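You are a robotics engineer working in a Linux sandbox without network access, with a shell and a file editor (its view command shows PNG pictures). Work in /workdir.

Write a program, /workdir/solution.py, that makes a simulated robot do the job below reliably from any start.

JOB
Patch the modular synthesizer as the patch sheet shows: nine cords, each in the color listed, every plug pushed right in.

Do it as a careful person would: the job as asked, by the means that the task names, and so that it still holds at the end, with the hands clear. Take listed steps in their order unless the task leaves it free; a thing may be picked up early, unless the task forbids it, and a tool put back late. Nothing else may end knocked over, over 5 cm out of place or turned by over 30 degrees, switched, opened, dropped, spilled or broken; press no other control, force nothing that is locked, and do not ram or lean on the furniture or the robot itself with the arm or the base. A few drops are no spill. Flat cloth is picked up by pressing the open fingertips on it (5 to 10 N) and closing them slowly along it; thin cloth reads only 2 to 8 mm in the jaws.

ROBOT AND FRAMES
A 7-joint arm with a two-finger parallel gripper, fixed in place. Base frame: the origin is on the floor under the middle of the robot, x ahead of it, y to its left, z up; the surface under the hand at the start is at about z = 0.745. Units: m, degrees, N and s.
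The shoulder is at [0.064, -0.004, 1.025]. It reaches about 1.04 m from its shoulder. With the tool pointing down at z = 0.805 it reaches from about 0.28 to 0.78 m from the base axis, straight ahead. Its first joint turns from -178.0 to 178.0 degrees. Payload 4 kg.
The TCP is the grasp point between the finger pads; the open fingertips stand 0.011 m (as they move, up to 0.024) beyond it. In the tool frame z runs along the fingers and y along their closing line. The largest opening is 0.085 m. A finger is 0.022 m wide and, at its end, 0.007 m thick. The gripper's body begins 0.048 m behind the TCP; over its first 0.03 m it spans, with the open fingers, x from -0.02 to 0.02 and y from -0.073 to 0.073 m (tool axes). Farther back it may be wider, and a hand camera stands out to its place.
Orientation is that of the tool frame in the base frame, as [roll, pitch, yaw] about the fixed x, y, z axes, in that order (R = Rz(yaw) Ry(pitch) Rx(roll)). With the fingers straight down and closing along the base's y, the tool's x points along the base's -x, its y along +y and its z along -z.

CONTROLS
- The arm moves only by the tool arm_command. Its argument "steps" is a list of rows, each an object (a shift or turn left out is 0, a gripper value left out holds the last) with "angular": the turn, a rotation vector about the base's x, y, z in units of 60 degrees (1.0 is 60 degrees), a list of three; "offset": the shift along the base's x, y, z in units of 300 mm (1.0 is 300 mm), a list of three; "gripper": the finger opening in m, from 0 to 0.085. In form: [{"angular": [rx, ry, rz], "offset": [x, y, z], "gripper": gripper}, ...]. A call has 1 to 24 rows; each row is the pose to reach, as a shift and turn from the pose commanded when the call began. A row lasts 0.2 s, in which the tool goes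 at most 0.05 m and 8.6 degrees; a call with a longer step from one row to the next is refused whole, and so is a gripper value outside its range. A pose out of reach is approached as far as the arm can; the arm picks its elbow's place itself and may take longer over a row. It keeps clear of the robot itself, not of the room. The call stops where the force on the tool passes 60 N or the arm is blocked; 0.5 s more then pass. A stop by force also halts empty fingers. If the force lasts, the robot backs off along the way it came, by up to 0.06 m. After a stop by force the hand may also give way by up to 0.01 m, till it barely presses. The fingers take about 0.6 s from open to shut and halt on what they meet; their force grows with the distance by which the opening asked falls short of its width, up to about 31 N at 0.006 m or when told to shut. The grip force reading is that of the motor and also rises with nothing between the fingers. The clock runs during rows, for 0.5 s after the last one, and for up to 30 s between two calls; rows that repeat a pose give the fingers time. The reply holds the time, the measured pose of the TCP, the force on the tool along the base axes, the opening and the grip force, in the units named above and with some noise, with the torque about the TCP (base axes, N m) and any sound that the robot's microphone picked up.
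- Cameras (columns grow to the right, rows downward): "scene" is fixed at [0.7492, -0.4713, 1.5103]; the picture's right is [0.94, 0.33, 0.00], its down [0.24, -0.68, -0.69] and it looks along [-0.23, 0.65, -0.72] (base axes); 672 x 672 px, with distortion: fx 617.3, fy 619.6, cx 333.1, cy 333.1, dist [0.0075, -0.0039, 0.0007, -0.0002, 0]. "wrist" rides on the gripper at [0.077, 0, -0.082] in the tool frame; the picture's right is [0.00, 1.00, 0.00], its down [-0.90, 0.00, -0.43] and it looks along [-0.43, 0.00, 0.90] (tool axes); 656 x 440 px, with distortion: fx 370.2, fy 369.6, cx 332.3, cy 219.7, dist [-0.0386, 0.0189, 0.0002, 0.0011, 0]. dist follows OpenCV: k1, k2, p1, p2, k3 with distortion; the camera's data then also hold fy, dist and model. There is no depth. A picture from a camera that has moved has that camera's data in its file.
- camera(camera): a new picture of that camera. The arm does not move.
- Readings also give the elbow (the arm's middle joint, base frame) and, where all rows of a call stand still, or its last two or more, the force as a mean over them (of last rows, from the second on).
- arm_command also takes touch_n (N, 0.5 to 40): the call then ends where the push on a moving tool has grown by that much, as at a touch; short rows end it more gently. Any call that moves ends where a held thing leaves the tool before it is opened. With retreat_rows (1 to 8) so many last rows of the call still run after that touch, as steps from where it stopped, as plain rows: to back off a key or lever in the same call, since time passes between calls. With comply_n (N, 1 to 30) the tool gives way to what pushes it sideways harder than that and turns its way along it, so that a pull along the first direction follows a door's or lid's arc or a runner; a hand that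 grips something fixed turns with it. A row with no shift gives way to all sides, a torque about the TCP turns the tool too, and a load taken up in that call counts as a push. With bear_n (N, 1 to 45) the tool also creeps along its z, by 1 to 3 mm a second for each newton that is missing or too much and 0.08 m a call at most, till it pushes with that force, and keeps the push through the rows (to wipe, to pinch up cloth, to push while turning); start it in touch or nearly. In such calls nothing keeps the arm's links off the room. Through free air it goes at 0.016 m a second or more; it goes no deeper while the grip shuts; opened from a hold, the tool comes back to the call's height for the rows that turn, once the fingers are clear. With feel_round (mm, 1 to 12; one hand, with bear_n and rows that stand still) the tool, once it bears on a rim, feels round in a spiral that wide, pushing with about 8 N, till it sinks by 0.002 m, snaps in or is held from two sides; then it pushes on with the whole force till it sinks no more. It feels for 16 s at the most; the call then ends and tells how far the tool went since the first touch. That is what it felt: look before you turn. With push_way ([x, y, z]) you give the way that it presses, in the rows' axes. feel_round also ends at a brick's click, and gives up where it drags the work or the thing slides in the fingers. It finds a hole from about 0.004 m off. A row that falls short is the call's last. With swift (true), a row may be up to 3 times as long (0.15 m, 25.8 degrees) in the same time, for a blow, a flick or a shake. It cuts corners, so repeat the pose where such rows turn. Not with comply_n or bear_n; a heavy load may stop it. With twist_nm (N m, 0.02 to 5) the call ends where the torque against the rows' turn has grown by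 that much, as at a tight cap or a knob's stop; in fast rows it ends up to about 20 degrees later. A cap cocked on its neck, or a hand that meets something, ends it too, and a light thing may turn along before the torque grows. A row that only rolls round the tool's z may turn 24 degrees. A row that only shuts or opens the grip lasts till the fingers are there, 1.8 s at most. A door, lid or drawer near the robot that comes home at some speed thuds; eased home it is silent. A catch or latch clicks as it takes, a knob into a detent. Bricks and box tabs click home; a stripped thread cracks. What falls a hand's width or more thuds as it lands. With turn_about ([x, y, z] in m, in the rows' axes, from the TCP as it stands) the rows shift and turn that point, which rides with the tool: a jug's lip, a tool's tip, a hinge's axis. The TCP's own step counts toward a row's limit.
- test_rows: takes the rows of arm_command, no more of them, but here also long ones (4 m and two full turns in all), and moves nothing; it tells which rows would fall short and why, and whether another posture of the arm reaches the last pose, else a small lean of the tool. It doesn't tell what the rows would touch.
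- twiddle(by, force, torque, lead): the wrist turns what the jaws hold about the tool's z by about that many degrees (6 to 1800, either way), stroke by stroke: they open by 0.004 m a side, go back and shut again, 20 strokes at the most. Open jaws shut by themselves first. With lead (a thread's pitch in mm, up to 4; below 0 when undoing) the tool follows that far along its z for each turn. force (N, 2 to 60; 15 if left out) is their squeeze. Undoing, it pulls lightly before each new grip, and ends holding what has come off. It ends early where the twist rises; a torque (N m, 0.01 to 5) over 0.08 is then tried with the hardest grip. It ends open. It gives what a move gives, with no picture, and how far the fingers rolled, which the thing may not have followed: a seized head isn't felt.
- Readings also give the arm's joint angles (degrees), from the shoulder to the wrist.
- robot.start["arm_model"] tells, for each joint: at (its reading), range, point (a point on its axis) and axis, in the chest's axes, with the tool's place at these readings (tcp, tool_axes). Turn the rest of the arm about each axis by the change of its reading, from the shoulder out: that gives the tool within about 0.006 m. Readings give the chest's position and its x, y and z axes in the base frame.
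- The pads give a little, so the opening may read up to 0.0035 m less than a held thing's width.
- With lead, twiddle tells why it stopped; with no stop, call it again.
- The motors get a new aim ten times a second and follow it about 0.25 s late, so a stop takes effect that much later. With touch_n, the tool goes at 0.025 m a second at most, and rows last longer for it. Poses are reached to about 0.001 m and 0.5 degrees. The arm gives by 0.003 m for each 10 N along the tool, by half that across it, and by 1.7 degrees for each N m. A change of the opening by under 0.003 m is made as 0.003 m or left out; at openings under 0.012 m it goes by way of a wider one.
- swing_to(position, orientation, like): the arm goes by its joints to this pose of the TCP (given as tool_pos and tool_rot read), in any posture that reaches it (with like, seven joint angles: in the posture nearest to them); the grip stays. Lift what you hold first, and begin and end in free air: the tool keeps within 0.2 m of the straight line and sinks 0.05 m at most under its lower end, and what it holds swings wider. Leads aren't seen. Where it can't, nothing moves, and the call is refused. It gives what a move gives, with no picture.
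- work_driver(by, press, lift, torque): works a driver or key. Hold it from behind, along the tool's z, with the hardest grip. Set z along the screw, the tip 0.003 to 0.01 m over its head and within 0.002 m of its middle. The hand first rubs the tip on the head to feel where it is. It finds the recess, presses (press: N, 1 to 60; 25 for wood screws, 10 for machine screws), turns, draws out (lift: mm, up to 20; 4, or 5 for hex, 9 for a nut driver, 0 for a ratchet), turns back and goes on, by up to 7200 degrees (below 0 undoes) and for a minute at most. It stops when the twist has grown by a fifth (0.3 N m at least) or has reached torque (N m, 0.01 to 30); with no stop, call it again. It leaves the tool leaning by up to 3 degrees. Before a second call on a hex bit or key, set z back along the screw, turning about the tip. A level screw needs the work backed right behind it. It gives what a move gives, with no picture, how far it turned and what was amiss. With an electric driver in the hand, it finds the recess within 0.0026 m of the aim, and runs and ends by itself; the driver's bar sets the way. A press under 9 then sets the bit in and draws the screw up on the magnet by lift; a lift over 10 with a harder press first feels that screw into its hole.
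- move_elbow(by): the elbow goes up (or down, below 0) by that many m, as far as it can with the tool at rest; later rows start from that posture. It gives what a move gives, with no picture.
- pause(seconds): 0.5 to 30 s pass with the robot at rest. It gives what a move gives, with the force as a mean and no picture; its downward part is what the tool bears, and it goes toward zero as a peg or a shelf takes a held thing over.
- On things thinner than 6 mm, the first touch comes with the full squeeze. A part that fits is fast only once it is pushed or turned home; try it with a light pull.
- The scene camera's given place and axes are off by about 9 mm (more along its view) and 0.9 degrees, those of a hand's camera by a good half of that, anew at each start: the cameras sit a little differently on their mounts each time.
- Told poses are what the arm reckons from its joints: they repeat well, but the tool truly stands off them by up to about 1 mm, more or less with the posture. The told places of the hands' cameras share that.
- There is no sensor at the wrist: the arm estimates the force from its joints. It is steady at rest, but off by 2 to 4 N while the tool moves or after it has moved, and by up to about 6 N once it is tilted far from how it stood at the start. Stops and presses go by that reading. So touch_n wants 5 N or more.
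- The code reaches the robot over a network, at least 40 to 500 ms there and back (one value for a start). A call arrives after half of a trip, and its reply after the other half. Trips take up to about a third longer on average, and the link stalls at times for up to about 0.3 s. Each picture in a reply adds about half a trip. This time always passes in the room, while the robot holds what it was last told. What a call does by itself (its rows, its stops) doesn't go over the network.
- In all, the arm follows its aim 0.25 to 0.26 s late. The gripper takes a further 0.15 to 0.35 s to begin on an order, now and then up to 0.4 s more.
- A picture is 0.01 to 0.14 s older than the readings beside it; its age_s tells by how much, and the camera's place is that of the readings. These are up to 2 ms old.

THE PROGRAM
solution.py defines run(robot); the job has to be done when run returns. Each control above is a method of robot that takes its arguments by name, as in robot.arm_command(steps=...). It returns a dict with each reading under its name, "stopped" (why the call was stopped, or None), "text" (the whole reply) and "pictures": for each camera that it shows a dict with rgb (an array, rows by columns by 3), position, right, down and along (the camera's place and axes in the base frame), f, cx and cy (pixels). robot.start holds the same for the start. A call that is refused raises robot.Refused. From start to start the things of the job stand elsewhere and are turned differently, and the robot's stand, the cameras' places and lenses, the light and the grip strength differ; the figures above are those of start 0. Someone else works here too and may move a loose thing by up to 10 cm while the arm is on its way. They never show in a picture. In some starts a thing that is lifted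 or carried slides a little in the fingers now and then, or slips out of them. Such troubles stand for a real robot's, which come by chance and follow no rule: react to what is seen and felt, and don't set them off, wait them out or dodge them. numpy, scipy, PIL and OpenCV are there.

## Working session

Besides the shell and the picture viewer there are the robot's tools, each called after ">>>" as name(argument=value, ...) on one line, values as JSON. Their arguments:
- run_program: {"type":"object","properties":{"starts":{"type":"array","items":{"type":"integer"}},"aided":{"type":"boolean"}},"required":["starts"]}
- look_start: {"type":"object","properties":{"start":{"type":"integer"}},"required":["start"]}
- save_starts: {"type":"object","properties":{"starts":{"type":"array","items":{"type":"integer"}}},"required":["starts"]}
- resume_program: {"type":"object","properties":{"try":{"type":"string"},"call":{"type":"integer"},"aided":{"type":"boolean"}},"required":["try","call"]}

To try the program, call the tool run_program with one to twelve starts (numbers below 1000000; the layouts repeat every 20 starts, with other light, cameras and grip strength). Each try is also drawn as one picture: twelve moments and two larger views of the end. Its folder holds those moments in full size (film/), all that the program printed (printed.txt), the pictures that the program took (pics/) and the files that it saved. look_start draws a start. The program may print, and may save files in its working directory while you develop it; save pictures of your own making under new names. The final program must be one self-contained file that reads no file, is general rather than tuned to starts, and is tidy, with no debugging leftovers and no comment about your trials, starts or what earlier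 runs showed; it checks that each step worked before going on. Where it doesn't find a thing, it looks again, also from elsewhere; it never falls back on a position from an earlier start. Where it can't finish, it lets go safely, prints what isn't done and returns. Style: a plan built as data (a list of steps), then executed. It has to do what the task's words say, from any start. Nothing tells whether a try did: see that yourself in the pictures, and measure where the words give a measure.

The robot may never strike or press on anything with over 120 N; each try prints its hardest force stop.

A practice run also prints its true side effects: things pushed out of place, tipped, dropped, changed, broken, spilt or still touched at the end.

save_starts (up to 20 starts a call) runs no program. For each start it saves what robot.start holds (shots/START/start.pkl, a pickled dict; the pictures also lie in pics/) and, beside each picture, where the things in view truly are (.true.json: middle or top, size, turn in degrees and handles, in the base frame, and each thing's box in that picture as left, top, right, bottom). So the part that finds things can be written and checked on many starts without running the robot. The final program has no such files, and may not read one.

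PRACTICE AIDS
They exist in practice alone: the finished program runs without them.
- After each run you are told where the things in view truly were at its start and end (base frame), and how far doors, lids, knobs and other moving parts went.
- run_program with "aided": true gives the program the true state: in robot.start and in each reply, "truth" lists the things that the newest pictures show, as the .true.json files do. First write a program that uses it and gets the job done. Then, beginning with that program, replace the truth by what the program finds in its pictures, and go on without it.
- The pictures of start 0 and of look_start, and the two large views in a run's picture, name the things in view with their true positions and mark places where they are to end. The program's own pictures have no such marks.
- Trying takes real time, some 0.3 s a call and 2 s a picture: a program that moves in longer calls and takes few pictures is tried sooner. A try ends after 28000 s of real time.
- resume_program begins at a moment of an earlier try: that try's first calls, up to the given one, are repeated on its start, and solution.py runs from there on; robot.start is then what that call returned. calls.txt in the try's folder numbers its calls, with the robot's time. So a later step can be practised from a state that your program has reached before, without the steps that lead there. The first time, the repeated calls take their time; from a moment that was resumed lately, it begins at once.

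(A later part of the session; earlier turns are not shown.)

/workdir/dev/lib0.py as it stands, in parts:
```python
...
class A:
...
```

```bash
cd /workdir/runs/003_start2; ls . pics film; head -c 2500 printed.txt; cat calls.txt | cut -c1-220 | head -14; python3 -c "
import pickle
for i in (3,4,5):
    d=pickle.load(open(f'p{i:03d}_wrist.pkl','rb')); print(d['last']['text']); print('--')
print(d['r']['text'], d['r'].keys())
"
```

```text
.:
calls.txt
film
film.png
p001_wrist.pkl
p001_wrist.png
p002_wrist.pkl
p002_wrist.png
p003_wrist.pkl
p003_wrist.png
p004_wrist.pkl
p004_wrist.png
p005_wrist.pkl
p005_wrist.png
p006_scene.pkl
p006_scene.png
p007_wrist.pkl
p007_wrist.png
p008_wrist.pkl
p008_wrist.png
p009_wrist.pkl
p009_wrist.png
p010_scene.pkl
p010_scene.png
p011_wrist.pkl
p011_wrist.png
p012_wrist.pkl
p012_wrist.png
p013_wrist.pkl
p013_wrist.png
p014_scene.pkl
p014_scene.png
p015_scene.pkl
p015_scene.png
pics
printed.txt
solution.py

film:
00_0s.png
01_6s.png
02_9s.png
03_9s.png
04_16s.png
05_16s.png
06_21s.png
07_29s.png
08_29s.png
09_29s.png
10_32s.png
11_32s.png

pics:
000_scene.json
000_scene.png
000_wrist.json
000_wrist.png
002_wrist.json
002_wrist.png
004_wrist.json
004_wrist.png
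007_wrist.json
007_wrist.png
009_wrist.json
009_wrist.png
011_wrist.json
011_wrist.png
012_scene.json
012_scene.png
014_wrist.json
014_wrist.png
016_wrist.json
016_wrist.png
019_wrist.json
019_wrist.png
020_scene.json
020_scene.png
022_wrist.json
022_wrist.png
025_wrist.json
025_wrist.png
027_wrist.json
027_wrist.png
030_scene.json
030_scene.png
032_scene.json
032_scene.png
/workdir/runs/003_start2 ['Refused', '__class__', '__delattr__', '__dict__', '__dir__', '__doc__', '__eq__', '__firstlineno__', '__format__', '__ge__', '__getattr__', '__getattribute__', '__getstate__', '__gt__', '__hash__', '__init__', '__init_subclass__', '__le__', '__lt__', '__module__', '__ne__', '__new__', '__reduce__', '__reduce_ex__', '__repr__', '__setattr__', '__sizeof__', '__static_attributes__', '__str__', '__subclasshook__', '__weakref__', '_answer', '_n', 'start']
move 1.8s t=2.5 [-0.0002 -0.0005  0.0007] [0.5585, 0.2064, 1.0369] [179.7, -5.4, -127.6] F [0.1, 2.4, -0.1] gap 0.0851 None []
time: 2.5
tool_pos: [0.5585, 0.2064, 1.0369]
tool_rot: [179.7, -5.4, -127.6]
wrist_force: [0.1, 2.4, -0.1]
ft_torque: [-0.38, -0.07, -0.04]
finger_gap: 0.0851
gripper_force: 0.1
joint angles: [-1.9, 58.8, -89.4, 54.8, 62.6, 112.2, 175.4]
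elbow: [0.416, -0.0239, 1.248]
joints allow a turn about the tool's z of: [360.0, 0.0]
chest position: [-0.0002, -0.0, 1.0248]
chest axes: [[1.0, -0.0001, 0.0], [0.0001, 1.0, 0.0], [0.0, 0.0, 1.0]]
dict_keys(['stopped', 'text', 'time', 'tool_pos', 'tool_rot', 'wrist_force', 'ft_torque', 'finger_gap', 'gripper_force', 'joint angles', 'elbow', "joints allow a turn about the tool's z of", 'chest position', 'chest axes', 'pictures'])
pic 1 wrist  0.9s None
move 1.4s t=4.6 [-0.0006 -0.0001 -0.0004] [0.4886, 0.3458, 0.8569] [-179.8, -7.6, -127.8] F [-0.2, 1.1, 0.3] gap 0.0851 None []
pic 2 wrist  0.8s None
move 0.9s t=5.9 [-0.0003 -0.0004 -0.0003] [0.5601, 0.2905, 0.857] [179.8, -7.7, -127.7] F [1.2, 3.5, 0.5] gap 0.0851 None []
pic 3 wrist  1.2s None
move 1.3s t=8.1 [-0.021   0.016  -0.0008] [0.6185, 0.2458, 0.8565] [179.7, -7.5, -127.7] F [0.8, 2.4, -0.3] gap 0.0851 None []
pic 4 wrist  0.8s None
move 0.6s t=9.2 [-0.0915  0.0698 -0.0006] [0.6193, 0.2445, 0.8567] [179.7, -7.5, -127.8] F [0.6, 2.8, -0.1] gap 0.0851 None []
pic 5 wrist  0.8s None
pic 6 scene  1.1s None
move 0.7s t=10.4 [-0.054   0.0854 -0.0732] [0.6183, 0.2449, 0.8577] [-179.9, -7.2, -127.8] F [-1.2, 1.9, -0.7] gap 0.0851 None []
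pic 7 wrist  0.8s None
move 2.0s t=13.4 [-0.0538  0.0847 -0.073 ] [0.4303, 0.3895, 0.8579] [-179.6, -7.3, 152.1] F [0.5, 2.1, -0.7] gap 0.0851 None []
pic 8 wrist  0.7s None
move 1.5s t=15.7 [-0.0544  0.0845 -0.0727] [0.5074, 0.2955, 0.9615] [160.7, 15.9, -168.9] F [-1.6, 0.4, -1.0] gap 0.0851 None []
pic 9 wrist  1.2s None
pic 10 scene  0.9s None
move 1.8s t=18.1 [-0.0368  0.1002 -0.0222] [0.4459, 0.2987, 0.7992] [173.7, -2.6, -167.9] F [01 2.5 s arm_command
2 2.6 s camera
3 4.6 s arm_command
4 4.8 s camera
5 5.9 s arm_command
6 6.0 s camera
7 8.1 s arm_command
8 8.3 s camera
9 9.2 s arm_command
10 9.3 s camera
11 9.5 s camera
12 10.4 s arm_command
13 10.5 s camera
14 13.4 s arm_command
time: 5.9
tool_pos: [0.5601, 0.2905, 0.857]
tool_rot: [179.8, -7.7, -127.7]
wrist_force: [1.2, 3.5, 0.5]
ft_torque: [-0.53, 0.1, -0.03]
finger_gap: 0.0851
gripper_force: 0.0
joint angles: [6.6, 72.7, -80.2, 60.4, 68.3, 97.8, 166.5]
elbow: [0.458, 0.035, 1.156]
joints allow a turn about the tool's z of: [360.0, -10.0]
chest position: [-0.0002, -0.0, 1.0248]
chest axes: [[1.0, 0.0, 0.0], [0.0, 1.0, 0.0], [0.0, 0.0, 1.0]]
--
time: 8.1
tool_pos: [0.6185, 0.2458, 0.8565]
tool_rot: [179.7, -7.5, -127.7]
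wrist_force: [0.8, 2.4, -0.3]
ft_torque: [-0.36, 0.08, 0.0]
finger_gap: 0.0851
gripper_force: 0.0
joint angles: [5.3, 83.9, -104.5, 50.9, 93.5, 112.5, 175.5]
elbow: [0.477, 0.0249, 1.0762]
out of reach, approached as far as the arm can: row 3 (row 3: joint 7 at its end (1 is at the shoulder); short by 0.026 m and 0.0 degrees)
joints allow a turn about the tool's z of: [350.0, 0.0]
chest position: [-0.0002, -0.0, 1.0248]
chest axes: [[1.0, 0.0, 0.0], [0.0, 1.0, 0.0], [0.0, 0.0, 1.0]]
--
time: 9.2
tool_pos: [0.6193, 0.2445, 0.8567]
tool_rot: [179.7, -7.5, -127.8]
wrist_force: [0.6, 2.8, -0.1]
ft_torque: [-0.44, 0.0, 0.05]
finger_gap: 0.0851
gripper_force: 0.1
joint angles: [5.0, 83.2, -102.6, 50.8, 91.8, 111.5, 175.7]
elbow: [0.477, 0.0229, 1.081]
out of reach, approached as far as the arm can: row 1 (row 1: joint 7 at its end (1 is at the shoulder); short by 0.029 m and 0.0 degrees)
joints allow a turn about the tool's z of: [350.0, 0.0]
chest position: [-0.0002, -0.0, 1.0248]
chest axes: [[1.0, 0.0, 0.0], [0.0, 1.0, 0.0], [0.0, 0.0, 1.0]]
--
taken dict_keys(['stopped', 'text', 'taken', 'pictures'])
```

View /workdir/runs/003_start2/film.png

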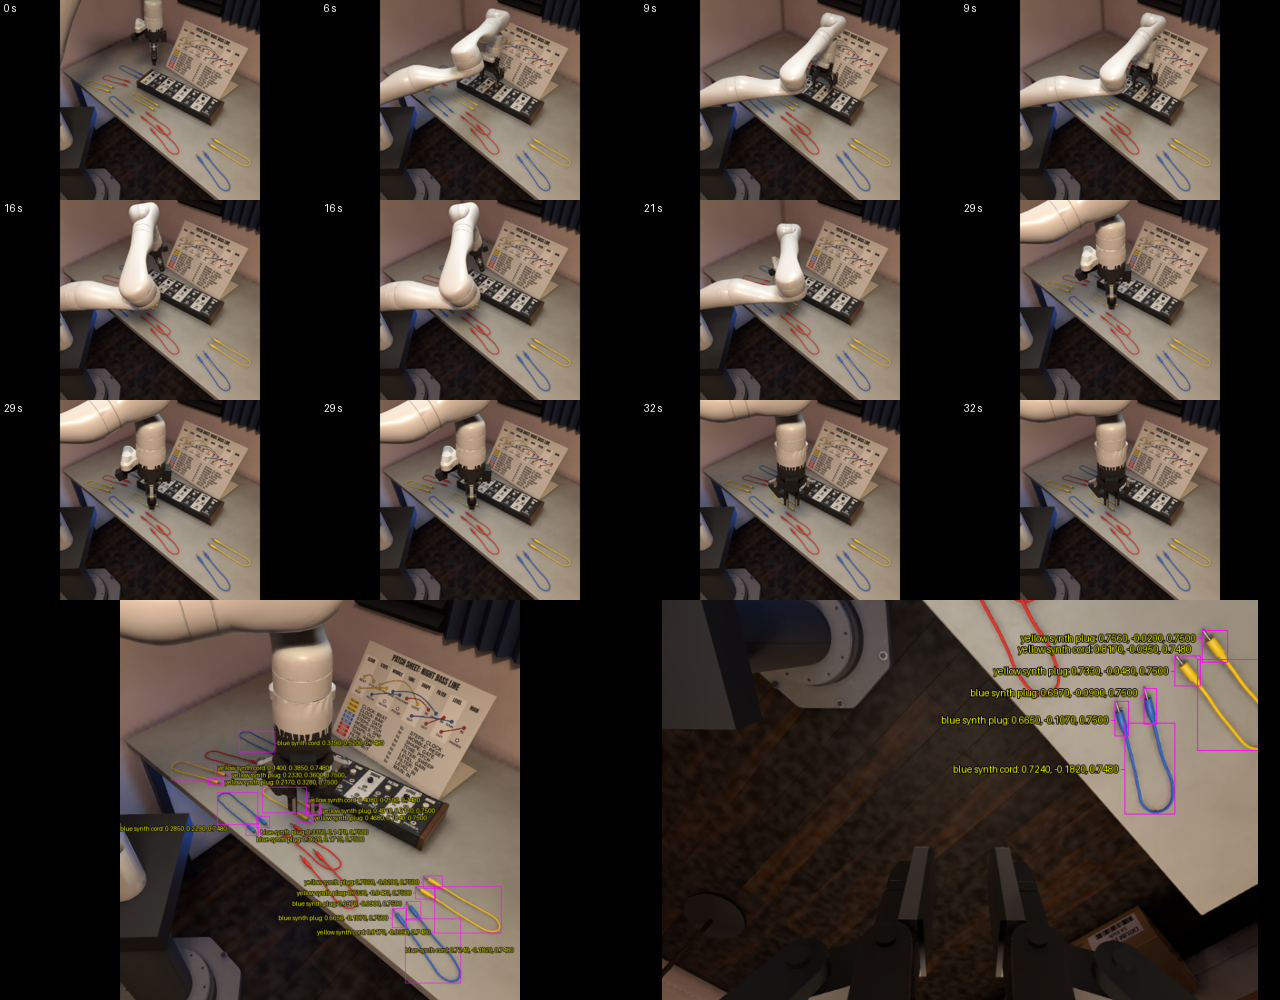

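```bash
cd /workdir/runs/003_start2; python3 -c "
import cv2,numpy as np
L=lambda n:cv2.imread(n)
cv2.imwrite('/workdir/v/a.png',np.vstack([np.hstack([L('p001_wrist.png'),L('p002_wrist.png')]),np.hstack([L('p004_wrist.png'),L('p009_wrist.png')])]))
a=cv2.resize(L('p014_scene.png')[130:430,230:430],None,fx=3,fy=3,interpolation=cv2.INTER_CUBIC)
b=cv2.resize(L('p015_scene.png')[130:430,230:430],None,fx=3,fy=3,interpolation=cv2.INTER_CUBIC)
g=lambda x:(255*(x/255.)**0.6).astype('uint8')
cv2.imwrite('/workdir/v/b.png',g(np.hstack([a,b])))
"
```

```text
(no output)
```

View /workdir/v/a.png

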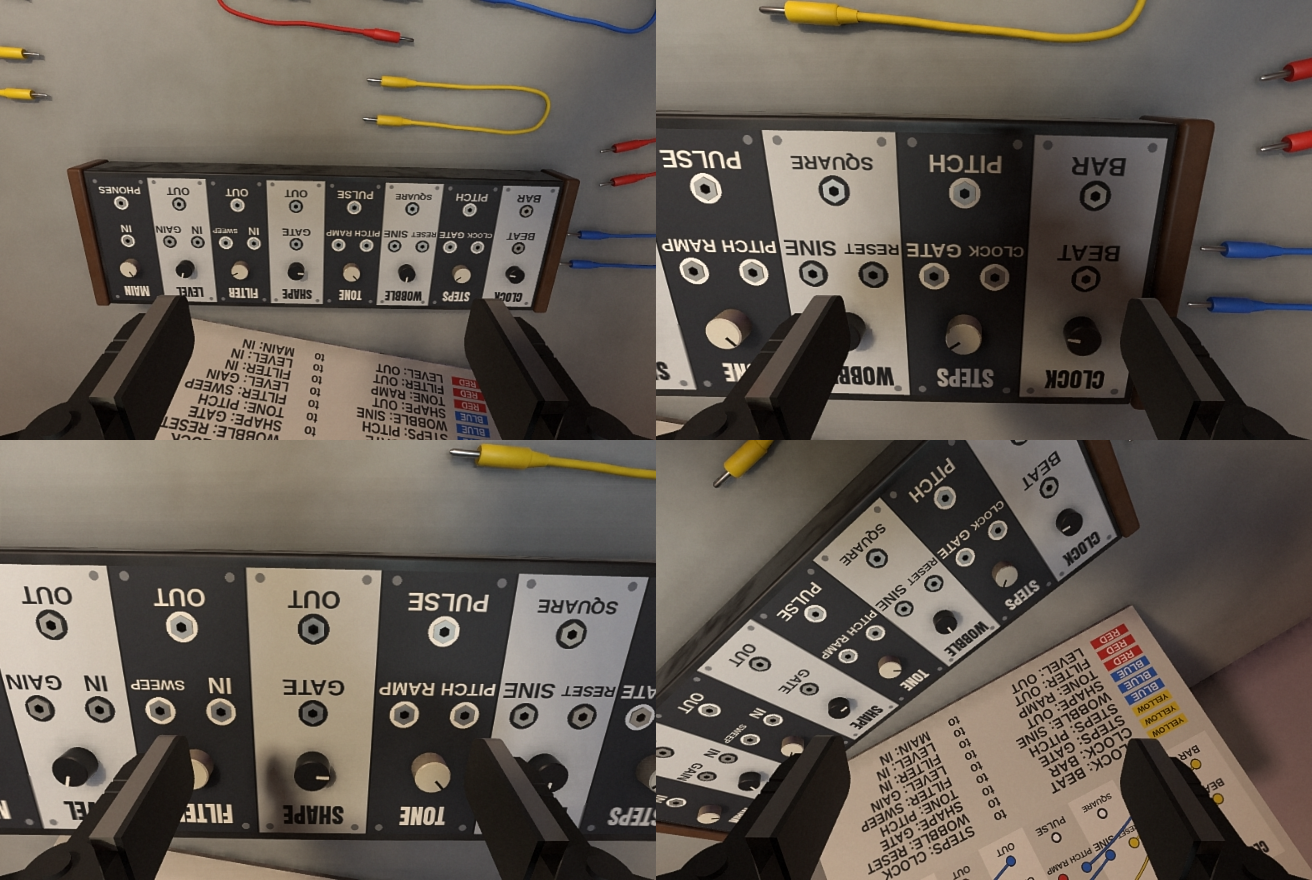

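View /workdir/v/b.png

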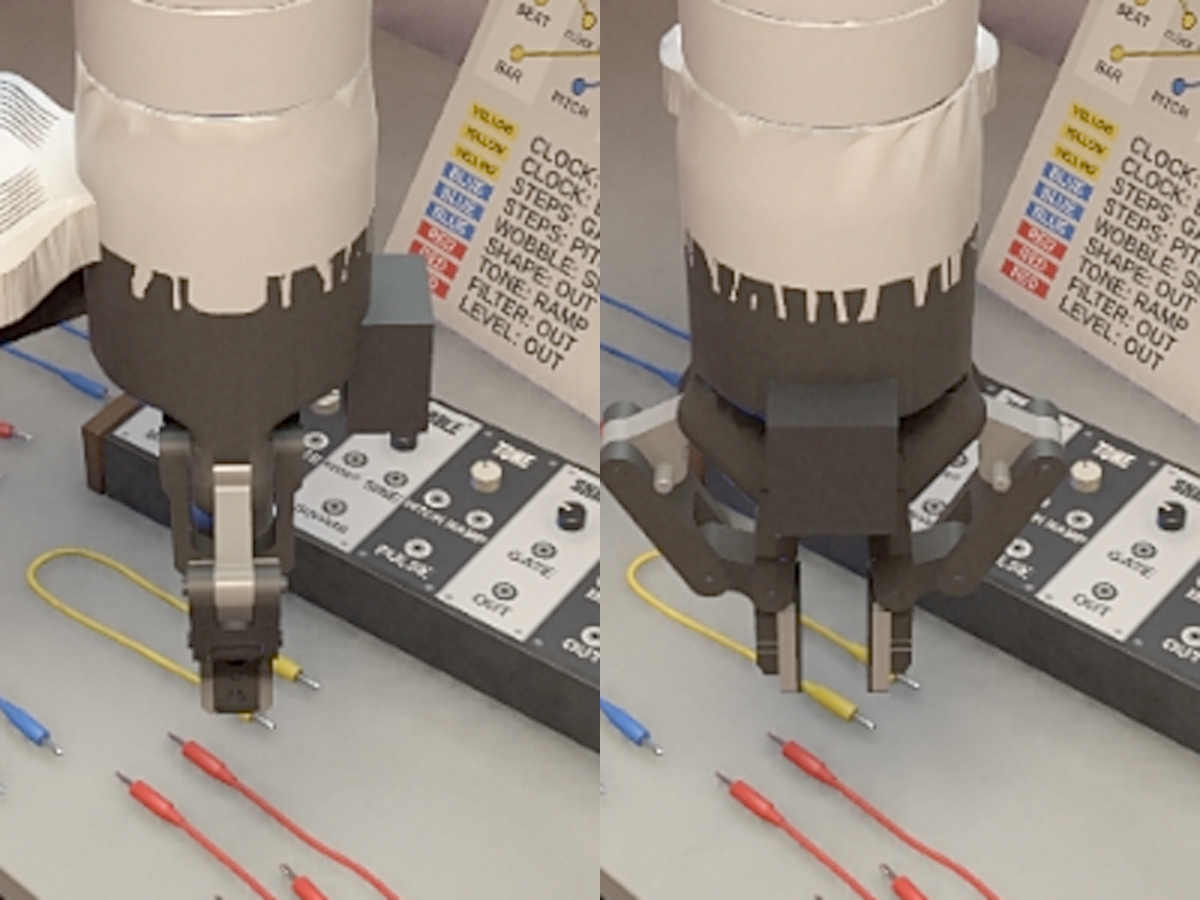

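```bash
cd /workdir; cat > dev/fit1.py <<'E'
import pickle,cv2,numpy as np
from scipy.optimize import least_squares
from scipy.spatial.transform import Rotation as Rot
D='runs/003_start2/'
def P(i): return pickle.load(open(D+f'p{i:03d}_wrist.pkl','rb'))['r']['pictures']['wrist']
def proj(p,X,dx=np.zeros(6)):
    C=np.column_stack([p['right'],p['down'],p['along']]); U,_,V=np.linalg.svd(C); C=U@V
    pos=p['position']+C@dx[:3]; C=C@Rot.from_rotvec(dx[3:]).as_matrix()
    Y=(X-pos)@C; x=Y[:,0]/Y[:,2]; y=Y[:,1]/Y[:,2]; k1,k2,p1,p2,k3=p['dist']; r=x*x+y*y
    f=1+k1*r+k2*r*r+k3*r**3
    return np.column_stack([p['f']*(x*f+2*p1*x*y+p2*(r+2*x*x))+p['cx'],p['fy']*(y*f+p1*(r+2*y*y)+2*p2*x*y)+p['cy']])
W=0.0508
def model(W,d,vm,vf):
    J={}
    for m,(mid,fr) in enumerate([(1,1),(2,1),(2,1),(2,1),(1,1),(2,1),(2,1),(1,1)]):
        u=(m-3.5)*W
        J[m,'f']=(u,vf)
        if mid==1: J[m,'m']=(u,vm)
        else: J[m,'l']=(u-d,vm); J[m,'r']=(u+d,vm)
    return J
obs={1:{(7,'f'):(121,203),(0,'f'):(526,211),(0,'m'):(518,248),(7,'m'):(128,241),(3,'f'):(354,208),(4,'m'):(296,244)},
2:{(0,'f'):(1093-656,196),(0,'m'):(1086-656,279),(3,'f'):(706-656,188),(3,'r'):(693-656,271),(1,'l'):(995-656,277)},
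4:{(6,'f'):(52,626-440),(6,'r'):(40,709-440),(2,'f'):(571,634-440),(2,'l'):(582,717-440),(4,'m'):(313,713-440)},
9:{(1,'f'):(945-656,497-440),(0,'m'):(1049-656,487-440),(5,'f'):(708-656,711-440),(3,'f'):(815-656,613-440),(4,'m'):(809-656,689-440)}}
pics={i:P(i) for i in (1,2,3,4,7,8,9)}
def world(x,uv,h=0):
    c,s=np.cos(x[3]),np.sin(x[3]); uv=np.atleast_2d(uv)
    return np.column_stack([x[0]+c*uv[:,0]-s*uv[:,1],x[1]+s*uv[:,0]+c*uv[:,1],np.full(len(uv),x[2]+h)])
def res(x,obs):
    J=model(x[4],x[5],0,x[6]); o=[]
    for i,ob in obs.items():
        o.append((proj(pics[i],world(x,[J[k] for k in ob]),x[7:])-np.array(list(ob.values()))).ravel())
    o.append(x[7:10]/0.004*.3); o.append(x[10:]/0.01*.3)
    return np.concatenate(o)
x=np.r_[0.592,0.25,0.787,np.arctan2(-.268,.347),W,.012,-.034,np.zeros(6)]
x=least_squares(res,x,args=(obs,),x_scale=0.01).x; print(x.round(4))
from scipy.ndimage import map_coordinates as mc
for it in range(3):
    J=model(x[4],x[5],0,x[6]); ob2={}; rad=[]
    for i,p in pics.items():
        g=cv2.cvtColor(p['rgb'],cv2.COLOR_RGB2GRAY).astype(float); ob2[i]={}
        for k,c in J.items():
            an=np.linspace(0,2*np.pi,48,endpoint=False); rr=np.arange(0.0045,0.0082,0.0001)
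            uv=np.array(c)+(rr[None,:,None]*np.stack([np.cos(an),np.sin(an)],1)[:,None,:]).reshape(-1,2)
            q=proj(p,world(x,uv),x[7:])
            if q.min()<2 or q[:,0].max()>653 or q[:,1].max()>437: continue
            v=mc(g,[q[:,1],q[:,0]],order=3).reshape(48,-1); d=np.gradient(v,axis=1)*(1 if k[0]%2==0 else -1)
            r=rr[d.argmax(1)]; A=np.column_stack([np.ones(48),np.cos(an),np.sin(an)])
            s=least_squares(lambda s:(A@s-r)*1e3,[.0063,0,0],loss='cauchy',f_scale=.1,x_scale=1e-3)
            if np.median(abs(s.fun))<0.12 and np.median(d.max(1))>1.5:
                ob2[i][k]=proj(p,world(x,np.array(c)+s.x[1:]),x[7:])[0]; rad.append(s.x[0])
    s=least_squares(res,x,args=(ob2,),x_scale=0.01,loss='soft_l1',f_scale=.3); x=s.x; print(x.round(5),np.std(s.fun),[len(o) for o in ob2.values()],np.median(rad))
J=model(x[4],x[5],0,x[6])
for i,ob in ob2.items():
    e=proj(pics[i],world(x,[J[k] for k in ob]),x[7:])-np.array(list(ob.values())); print(i,e.mean(0).round(2),e.std(0).round(2))
np.save('v/x2.npy',x)
def rect(p,u0,u1,v0,v1,s,h=0):
    U,V=np.meshgrid(np.arange(u0,u1,s),np.arange(v1,v0,-s)); q=proj(p,world(x,np.column_stack([U.ravel(),V.ravel()]),h),x[7:]).astype('f4')
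    return cv2.remap(p['rgb'][:,:,::-1],q[:,0].reshape(U.shape),q[:,1].reshape(U.shape),cv2.INTER_CUBIC)
a=rect(pics[2],-.23,-.03,-.08,.08,.0002); b=rect(pics[2],-.23,-.03,-.135,-.09,.0002,h=.7495-x[2])
cv2.imwrite('v/a.png',np.vstack([a,b]))
E
python3 dev/fit1.py
```

```text
[ 6.056e-01  2.651e-01  7.971e-01 -6.659e-01  5.390e-02  1.360e-02
 -3.800e-02  8.000e-04 -5.000e-04  1.900e-03  2.400e-03  1.230e-02
 -9.800e-03]
[ 6.0732e-01  2.6437e-01  7.9546e-01 -6.6655e-01  5.3930e-02  1.3460e-02
 -3.8100e-02 -8.2000e-04 -4.3000e-04  3.4800e-03  1.2200e-03  1.2060e-02
 -9.9000e-03] 0.17365980989244018 [21, 11, 13, 14, 14, 3, 18] 0.006459942913276092
[ 6.0736e-01  2.6435e-01  7.9540e-01 -6.6652e-01  5.3930e-02  1.3450e-02
 -3.8100e-02 -8.6000e-04 -4.3000e-04  3.5400e-03  1.2600e-03  1.2060e-02
 -9.9200e-03] 0.17015079788787885 [21, 11, 13, 14, 14, 5, 18] 0.006472152979782481
[ 6.0736e-01  2.6435e-01  7.9541e-01 -6.6651e-01  5.3930e-02  1.3450e-02
 -3.8100e-02 -8.6000e-04 -4.3000e-04  3.5300e-03  1.2400e-03  1.2060e-02
 -9.9300e-03] 0.1710346547676063 [21, 11, 13, 14, 14, 5, 18] 0.006472338124382256
1 [ 0.24 -0.02] [0.1  0.08]
2 [-0.06 -0.15] [0.16 0.08]
3 [-0.06  0.13] [0.21 0.06]
4 [-0.12 -0.04] [0.21 0.08]
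7 [-0.    0.04] [0.2  0.06]
8 [ 0.02 -0.06] [0.07 0.13]
9 [-0.01  0.02] [0.19 0.06]
```

View /workdir/v/a.png

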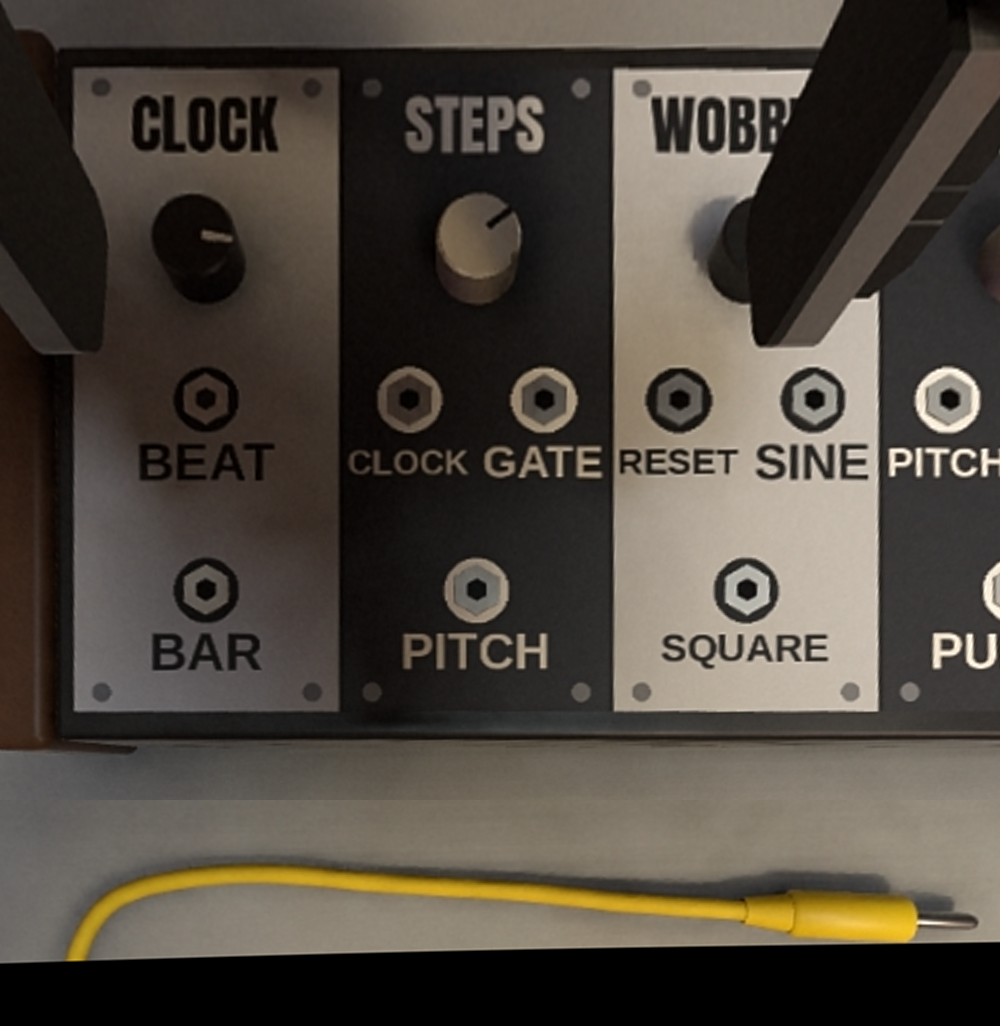

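```bash
cd /workdir; cat > dev/lib1.py <<'E'
import numpy as np, cv2, pickle, time, os
from scipy.spatial.transform import Rotation as Rot
UP=np.array([0,0,1.])
def R_of(r): return Rot.from_euler('xyz',r['tool_rot'],degrees=True).as_matrix()
def unit(v): v=np.asarray(v,float); return v/np.linalg.norm(v)
def frame(z,x):
    z=unit(z); x=unit(x-np.dot(x,z)*z); return np.column_stack([x,np.cross(z,x),z])
def rodr(w): return cv2.Rodrigues(np.asarray(w,float))[0]
def rvec(R): return Rot.from_matrix(R).as_rotvec()
def hd(az): return np.array([np.cos(np.radians(az)),np.sin(np.radians(az)),0.])
class Kin:
    def __init__(s,start):
        m=start['arm_model']; s.q0=np.radians(m['at']); s.lim=np.radians(m['range']); o=np.array(start['chest position'])
        s.pt=np.array(m['point'])+o; s.ax=np.array([unit(a) for a in m['axis']]); s.tcp=np.array(m['tcp'])+o
        U,_,V=np.linalg.svd(np.array(m['tool_axes']).T); s.R0=U@V
    def fk(s,q):
        R=np.eye(3); t=np.zeros(3); P=np.empty((7,3)); A=np.empty((7,3))
        for i in range(7):
            P[i]=R@s.pt[i]+t; A[i]=R@s.ax[i]; Q=rodr(s.ax[i]*(q[i]-s.q0[i])); t=t+R@(s.pt[i]-Q@s.pt[i]); R=R@Q
        return R@s.tcp+t,R@s.R0,P,A
    def ik(s,p,R,q,it=60,pull=0.15):
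        q=q.copy()
        for k in range(it):
            x,M,P,A=s.fk(q); e=np.r_[p-x,0.3*cv2.Rodrigues(R@M.T)[0].ravel()]
            J=np.vstack([np.cross(A,x-P).T,0.3*A.T]); Ji=J.T@np.linalg.inv(J@J.T+1e-4*np.eye(6))
            g=np.zeros(7); g[2]=-pull*q[2]
            g+=0.5*(np.maximum(s.lim[:,0]+0.3-q,0)-np.maximum(q-s.lim[:,1]+0.3,0))
            d=Ji@e+(g-Ji@J@g)*(k<it-10); d*=min(1,0.3/(np.abs(d).max()+1e-9))
            q=np.clip(q+d,s.lim[:,0]+0.02,s.lim[:,1]-0.02)
            if np.abs(d).max()<1e-3: break
        return q,np.linalg.norm(e)
    def solve(s,p,R):
        w=p-0.3*R[:,2]; az=np.arctan2(w[1],w[0]-0.06); best=None
        for q6 in (1.2,-1.0):
          for q7 in (0,2,-2):
            q,e=s.ik(p,R,np.array([az,0.4,0,1.5,0,q6,q7]))
            c=e*1000+np.abs(q[2])+0.3*abs(q[4])+0.2*abs(q[6])
            if best is None or c<best[0]: best=(c,q,e)
        return best[1],best[2]
class A:
    def __init__(s,robot):
        s.robot=robot; s.r=robot.start; s.sync(); s.n=0
        st=robot.start if 'arm_model' in robot.start else pickle.load(open('/workdir/shots/2/start.pkl','rb'))
        s.kin=Kin(st)
    def sync(s): s.p=np.array(s.r['tool_pos']); s.R=R_of(s.r)
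    def say(s,tag,t):
        r=s.r; extra=[l for l in r['text'].split('\n') if l.split(':')[0] not in ('time','tool_pos','tool_rot','wrist_force','ft_torque','finger_gap','gripper_force','joint angles','elbow','chest position','chest axes',"joints allow a turn about the tool's z of")]
        print(tag,'%.1fs t=%.1f'%(time.time()-t,r['time']),'err',np.round((np.array(r['tool_pos'])-s.p)*1e3,1),'%.1f'%np.degrees(np.linalg.norm(rvec(R_of(r)@s.R.T))),r['tool_pos'],'F',r['wrist_force'],'gap',r['finger_gap'],'q',np.round(r['joint angles']).astype(int),*extra,flush=True)
    def rows(s,poses,grip=None,**kw):
        for i in range(0,len(poses),24):
            ch=poses[i:i+24]
            rows=[dict(offset=list(map(float,(p-s.p)/0.3)),angular=list(map(float,np.degrees(rvec(R@s.R.T))/60))) for p,R in ch]
            if grip is not None:
                for q in rows: q['gripper']=float(grip)
            t=time.time(); r=s.r=s.robot.arm_command(steps=rows,**kw); s.p,s.R=ch[-1]; s.say('move',t)
            if r['stopped'] or 'out of reach' in r['text']: s.sync(); return False
        return True
    def move(s,p=None,R=None,grip=None,step=0.04,astep=7.5,hold=0,about=np.zeros(3),**kw):
        p=s.p if p is None else np.array(p,float); R=s.R if R is None else R
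        a=s.p+s.R@about; b=p+R@about; w=rvec(R@s.R.T)
        n=max(1,int(np.ceil(max((np.linalg.norm(b-a)+np.linalg.norm(w)*np.linalg.norm(about))/step,np.degrees(np.linalg.norm(w))/astep))))
        poses=[]
        for k in range(1,n+1):
            M=rodr(w*k/n)@s.R; poses.append((a+(b-a)*k/n-M@about,M))
        return s.rows(poses+[poses[-1]]*hold,grip,**kw)
    def swing(s,p,R):
        q,e=s.kin.solve(np.array(p,float),R); print('ik',np.degrees(q).round(),e); t=time.time()
        s.r=s.robot.swing_to(position=list(map(float,p)),orientation=list(map(float,Rot.from_matrix(R).as_euler('xyz',degrees=True))),like=list(map(float,np.degrees(q))))
        s.p=np.array(p,float); s.R=R; s.say('swing',t)
        if s.r['stopped']: s.sync()
    def pic(s,cam='wrist',tag=''):
        r=s.robot.camera(camera=cam); s.n+=1
        print('pic',s.n,cam,tag,flush=True)
        pickle.dump(dict(r=dict(r),last=dict(s.r)),open(f'p{s.n:03d}_{cam}.pkl','wb'))
        cv2.imwrite(f'p{s.n:03d}_{cam}.png',r['pictures'][cam]['rgb'][:,:,::-1])
        return r['pictures'][cam]
def grasp_pose(front,a,th,table=0.745,clear=0.0007,h=0.003,side=1):
    """front: barrel front face centre; a: axis (cord->tip); side=1: camera on the cord's side"""
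    t=np.radians(th); z=a*np.cos(t)-UP*np.sin(t); x=side*(-a*np.sin(t)-UP*np.cos(t)); R=frame(z,x)
    lead=np.array([-side*0.011,0,0.024]); low=np.array([side*0.011,0,0.024])
    p=np.array(front,float)-a*(h+(R@lead)@a); p[2]=table+clear-(R@low)[2]
    return p,R
E
cat > dev/e2.py <<'E'
def run(robot):
    a=A(robot)
    x=np.load('/workdir/v/x2.npy'); c=x[:3]; u=hd(np.degrees(x[3])); v=np.cross(UP,u)
    jack=lambda uu,vv:c+u*uu+v*vv
    ax=hd(50-90); mid=np.array([0.4685,0.1843,0.7495])
    a.swing(mid+[0,0,0.2],frame(-UP,-ax))
    front=mid+ax*0.0115
    th=60
    p,R=grasp_pose(front,ax,th)
    a.move(p+UP*0.04,R,grip=0.024); a.pic(); a.pic('scene')
    a.move(p,step=0.015,hold=1); a.pic()
    a.move(grip=0); a.pic()
    M=R_of(a.r); tip=M.T@(front+ax*0.012-np.array(a.r['tool_pos'])); print('tip',tip)
    a.move(p+UP*0.12); a.pic(); a.pic('scene')
    t=np.radians(th); R2=frame(v*np.sin(t)-UP*np.cos(t),UP)
    J=jack(-0.1215,0)
    a.move(J+UP*0.08-v*0.05-R2@tip,R2,about=tip); a.pic(); a.pic('scene')
    a.move(J+UP*0.01-R2@tip,step=0.02,hold=2); a.pic(); a.pic('scene')
    a.move(J+UP*0.002-R2@tip,step=0.02,hold=2); a.pic()
    a.move(bear_n=20,feel_round=4,push_way=[0,0,-1],hold=3); a.sync(); a.pic()
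    print('tip now',a.p+a.R@tip-J)
    a.move(grip=0.02); a.pic()
    a.move(a.p-a.R[:,2]*0.05,step=0.02); a.pic(); a.pic('scene')
    a.move(a.p-a.R[:,2]*0.05+UP*0.15); a.pic(); a.pic('scene')
    a.move(J-v*0.1+UP*0.25,frame(-UP,v)); a.pic(); a.pic('scene')
E
cat dev/lib1.py dev/e2.py > solution.py
```

```text
(no output)
```

>>> run_program(starts=[2])

```text
start 2: the program ran to its end; ended at 35 s after 32 calls; force stops 0; side effects: none; picture: runs/004_start2/film.png
truly, at the start (base frame, m): yellow synth cord middle [0.14, 0.385, 0.748]; yellow synth plug middle [0.217, 0.328, 0.75], turned 66.0 degrees; yellow synth plug middle [0.233, 0.36, 0.75], turned 65.0 degrees; yellow synth cord middle [0.408, 0.259, 0.748]; yellow synth plug middle [0.468, 0.184, 0.75], turned 51.0 degrees; yellow synth plug middle [0.491, 0.211, 0.75], turned 50.0 degrees; yellow synth cord middle [0.817, -0.095, 0.748]; yellow synth plug middle [0.733, -0.048, 0.75], turned 50.0 degrees; yellow synth plug middle [0.756, -0.02, 0.75], turned -136.0 degrees; blue synth cord middle [0.285, 0.229, 0.748]; blue synth plug middle [0.335, 0.147, 0.75], turned -139.0 degrees; blue synth plug middle [0.362, 0.171, 0.75], turned 42.0 degrees; blue synth cord middle [0.724, -0.182, 0.748]; blue synth plug middle [0.665, -0.107, 0.75], turned 29.0 degrees; blue synth plug middle [0.697, -0.09, 0.75], turned 27.0 degrees; blue synth cord middle [0.319, 0.52, 0.748]
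truly, at the end (base frame, m): yellow synth cord middle [0.14, 0.385, 0.748]; yellow synth plug middle [0.217, 0.328, 0.75], turned 66.0 degrees; yellow synth plug middle [0.233, 0.36, 0.75], turned 65.0 degrees; yellow synth cord middle [0.537, 0.346, 0.818]; yellow synth plug middle [0.511, 0.339, 0.809], turned -128.0 degrees; yellow synth plug middle [0.474, 0.256, 0.777], turned -80.0 degrees; yellow synth cord middle [0.817, -0.095, 0.748]; yellow synth plug middle [0.733, -0.048, 0.75], turned 50.0 degrees; yellow synth plug middle [0.756, -0.02, 0.75], turned -136.0 degrees; blue synth cord middle [0.285, 0.229, 0.748]; blue synth plug middle [0.335, 0.147, 0.75], turned -139.0 degrees; blue synth plug middle [0.362, 0.171, 0.75], turned 42.0 degrees; blue synth cord middle [0.724, -0.182, 0.748]; blue synth plug middle [0.665, -0.107, 0.75], turned 29.0 degrees; blue synth plug middle [0.697, -0.09, 0.75], turned 27.0 degrees; blue synth cord middle [0.319, 0.52, 0.748]
err [-0.1 -0.7 -0.3] 0.1 [0.4684, 0.1836, 0.9492] F [0.1, 2.1, -0.3] gap 0.0851 q [ 22  24  -3  94   1  62 115]
move 1.2s t=3.7 err [ 0.4 -0.2  0.5] 0.4 [0.4589, 0.1925, 0.8125] F [0.4, 0.3, 1.3] gap 0.024 q [ 62  39  23 115  33  30  67]
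pic 1 wrist 
pic 2 scene 
move 1.0s t=5.7 err [-0.5 -0.1 -0.3] 0.3 [0.458, 0.1926, 0.7717] F [0.8, -0.6, 1.2] gap 0.024 q [ 63  45  24 115  34  24  63]
pic 3 wrist 
move 1.7s t=7.3 err [-0.3  0.1  0.1] 0.2 [0.4582, 0.1928, 0.7721] F [0.4, 0.0, 0.4] gap 0.0093 q [ 63  45  25 116  34  23  62] mean force: [0.06, -0.14, 0.96]
pic 4 wrist 
tip [-0.02048348  0.00010721  0.038071  ]
move 2.8s t=8.8 err [-0.5  0.3  0.3] 0.1 [0.458, 0.193, 0.8923] F [0.0, 0.1, 0.7] gap 0.0093 q [ 61  29  21 111  31  42  74]
pic 5 wrist 
pic 6 scene 
move 9.4s t=13.4 err [-0.1 -0.3  0.6] 0.2 [0.4667, 0.2821, 0.9128] F [-0.3, -1.6, -2.0] gap 0.0093 q [-30  70 -80 142 -27 -51  86]
pic 7 wrist 
pic 8 scene 
move 4.8s t=15.8 err [-0.4 -0.2 -0.2] 0.2 [0.4973, 0.3215, 0.842] F [-0.9, -0.7, -0.9] gap 0.0093 q [-23  82 -72 134 -18 -55  88] mean force: [-0.81, -0.74, -1.07]
pic 9 wrist 
pic 10 scene 
move 3.1s t=17.5 err [-0.3 -0.2  0.1] 0.2 [0.4974, 0.3215, 0.8343] F [-2.1, -1.0, -2.1] gap 0.0093 q [-22  83 -71 134 -16 -56  88] mean force: [-1.76, -1.16, -1.97]
pic 11 wrist 
move 15.6s t=25.1 err [ -0.9  -0.9 -16.4] 9.7 [0.4968, 0.3208, 0.8178] F [-0.1, -0.5, -0.8] gap 0.0093 q [-26  96 -66 135   5 -58  88] mean force: [-1.05, -1.56, 10.52] the tool went since the first touch: [-0.0005, -0.0009, -0.0095] stopped in row 4: it sank and bears again, or is held from two sides; the commanded pose is now the measured one
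pic 12 wrist 
tip now [ 0.0028025   0.00367239 -0.01002579]
move 3.1s t=26.6 err [0. 0. 0.] 0.0 [0.4968, 0.3208, 0.8178] F [-0.1, -0.4, -1.1] gap 0.0198 q [-26  96 -66 135   5 -58  88] mean force: [-0.04, -0.33, -1.07]
pic 13 wrist 
move 3.1s t=28.1 err [-0.1 -0.7 -0.1] 0.0 [0.4677, 0.2832, 0.835] F [0.2, -0.2, -1.7] gap 0.0198 q [-32  95 -65 142   6 -60  89]
pic 14 wrist 
pic 15 scene 
move 1.2s t=30.5 err [  25.1   29.6 -134. ] 0.1 [0.4639, 0.2767, 0.8685] F [-2.3, -1.3, -2.5] gap 0.0198 q [-35 104 -83 145 -14 -63 111] out of reach, approached as far as the arm can: row 2 (row 2: joint 4 at its end (1 is at the shoulder); short by 0.035 m and 0.0 degrees)
pic 16 wrist 
pic 17 scene 
move 2.1s t=34.9 err [ 0.7 -1.  -2. ] 0.0 [0.4507, 0.2599, 1.0434] F [-0.4, 0.1, 0.6] gap 0.0198 q [  -5   52  -93   77 -127 -100  155]
pic 18 wrist 
pic 19 scene
```

```bash
cd /workdir; cat > dev/mont.py <<'E'
import sys,cv2,numpy as np,glob
# usage: mont.py dir cols scale n1 n2 ... (scene pictures may take crop via env CROP=x0,y0,x1,y1)
import os
d,cols,sc=sys.argv[1],int(sys.argv[2]),float(sys.argv[3]); ims=[]
crop=[int(k) for k in os.environ.get('CROP','0,0,672,672').split(',')]
for n in sys.argv[4:]:
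    f=(glob.glob(f'{d}/p{int(n):03d}_*.png') or glob.glob(f'{d}/pics/{int(n):03d}_*.png'))[0]; im=cv2.imread(f)
    if 'scene' in f:
        im=im[crop[1]:crop[3],crop[0]:crop[2]]; k=min(656/im.shape[1],440/im.shape[0]); im=cv2.resize(im,None,fx=k,fy=k,interpolation=cv2.INTER_CUBIC)
        im=cv2.copyMakeBorder(im,0,440-im.shape[0],0,656-im.shape[1],0)
    im=(255*(im/255.)**0.8).astype('uint8')
    cv2.putText(im,n,(5,22),0,.7,(0,255,0),2); ims.append(cv2.resize(im,None,fx=sc,fy=sc,interpolation=cv2.INTER_AREA if sc<1 else cv2.INTER_CUBIC))
while len(ims)%cols: ims.append(ims[0]*0)
cv2.imwrite('/workdir/v/a.png',np.vstack([np.hstack(ims[i:i+cols]) for i in range(0,len(ims),cols)]))
E
CROP=130,130,490,370 python3 dev/mont.py runs/004_start2 3 0.75 3 4 5 6 8 10 9 11 12 15 18 19
```

```text
(no output)
```

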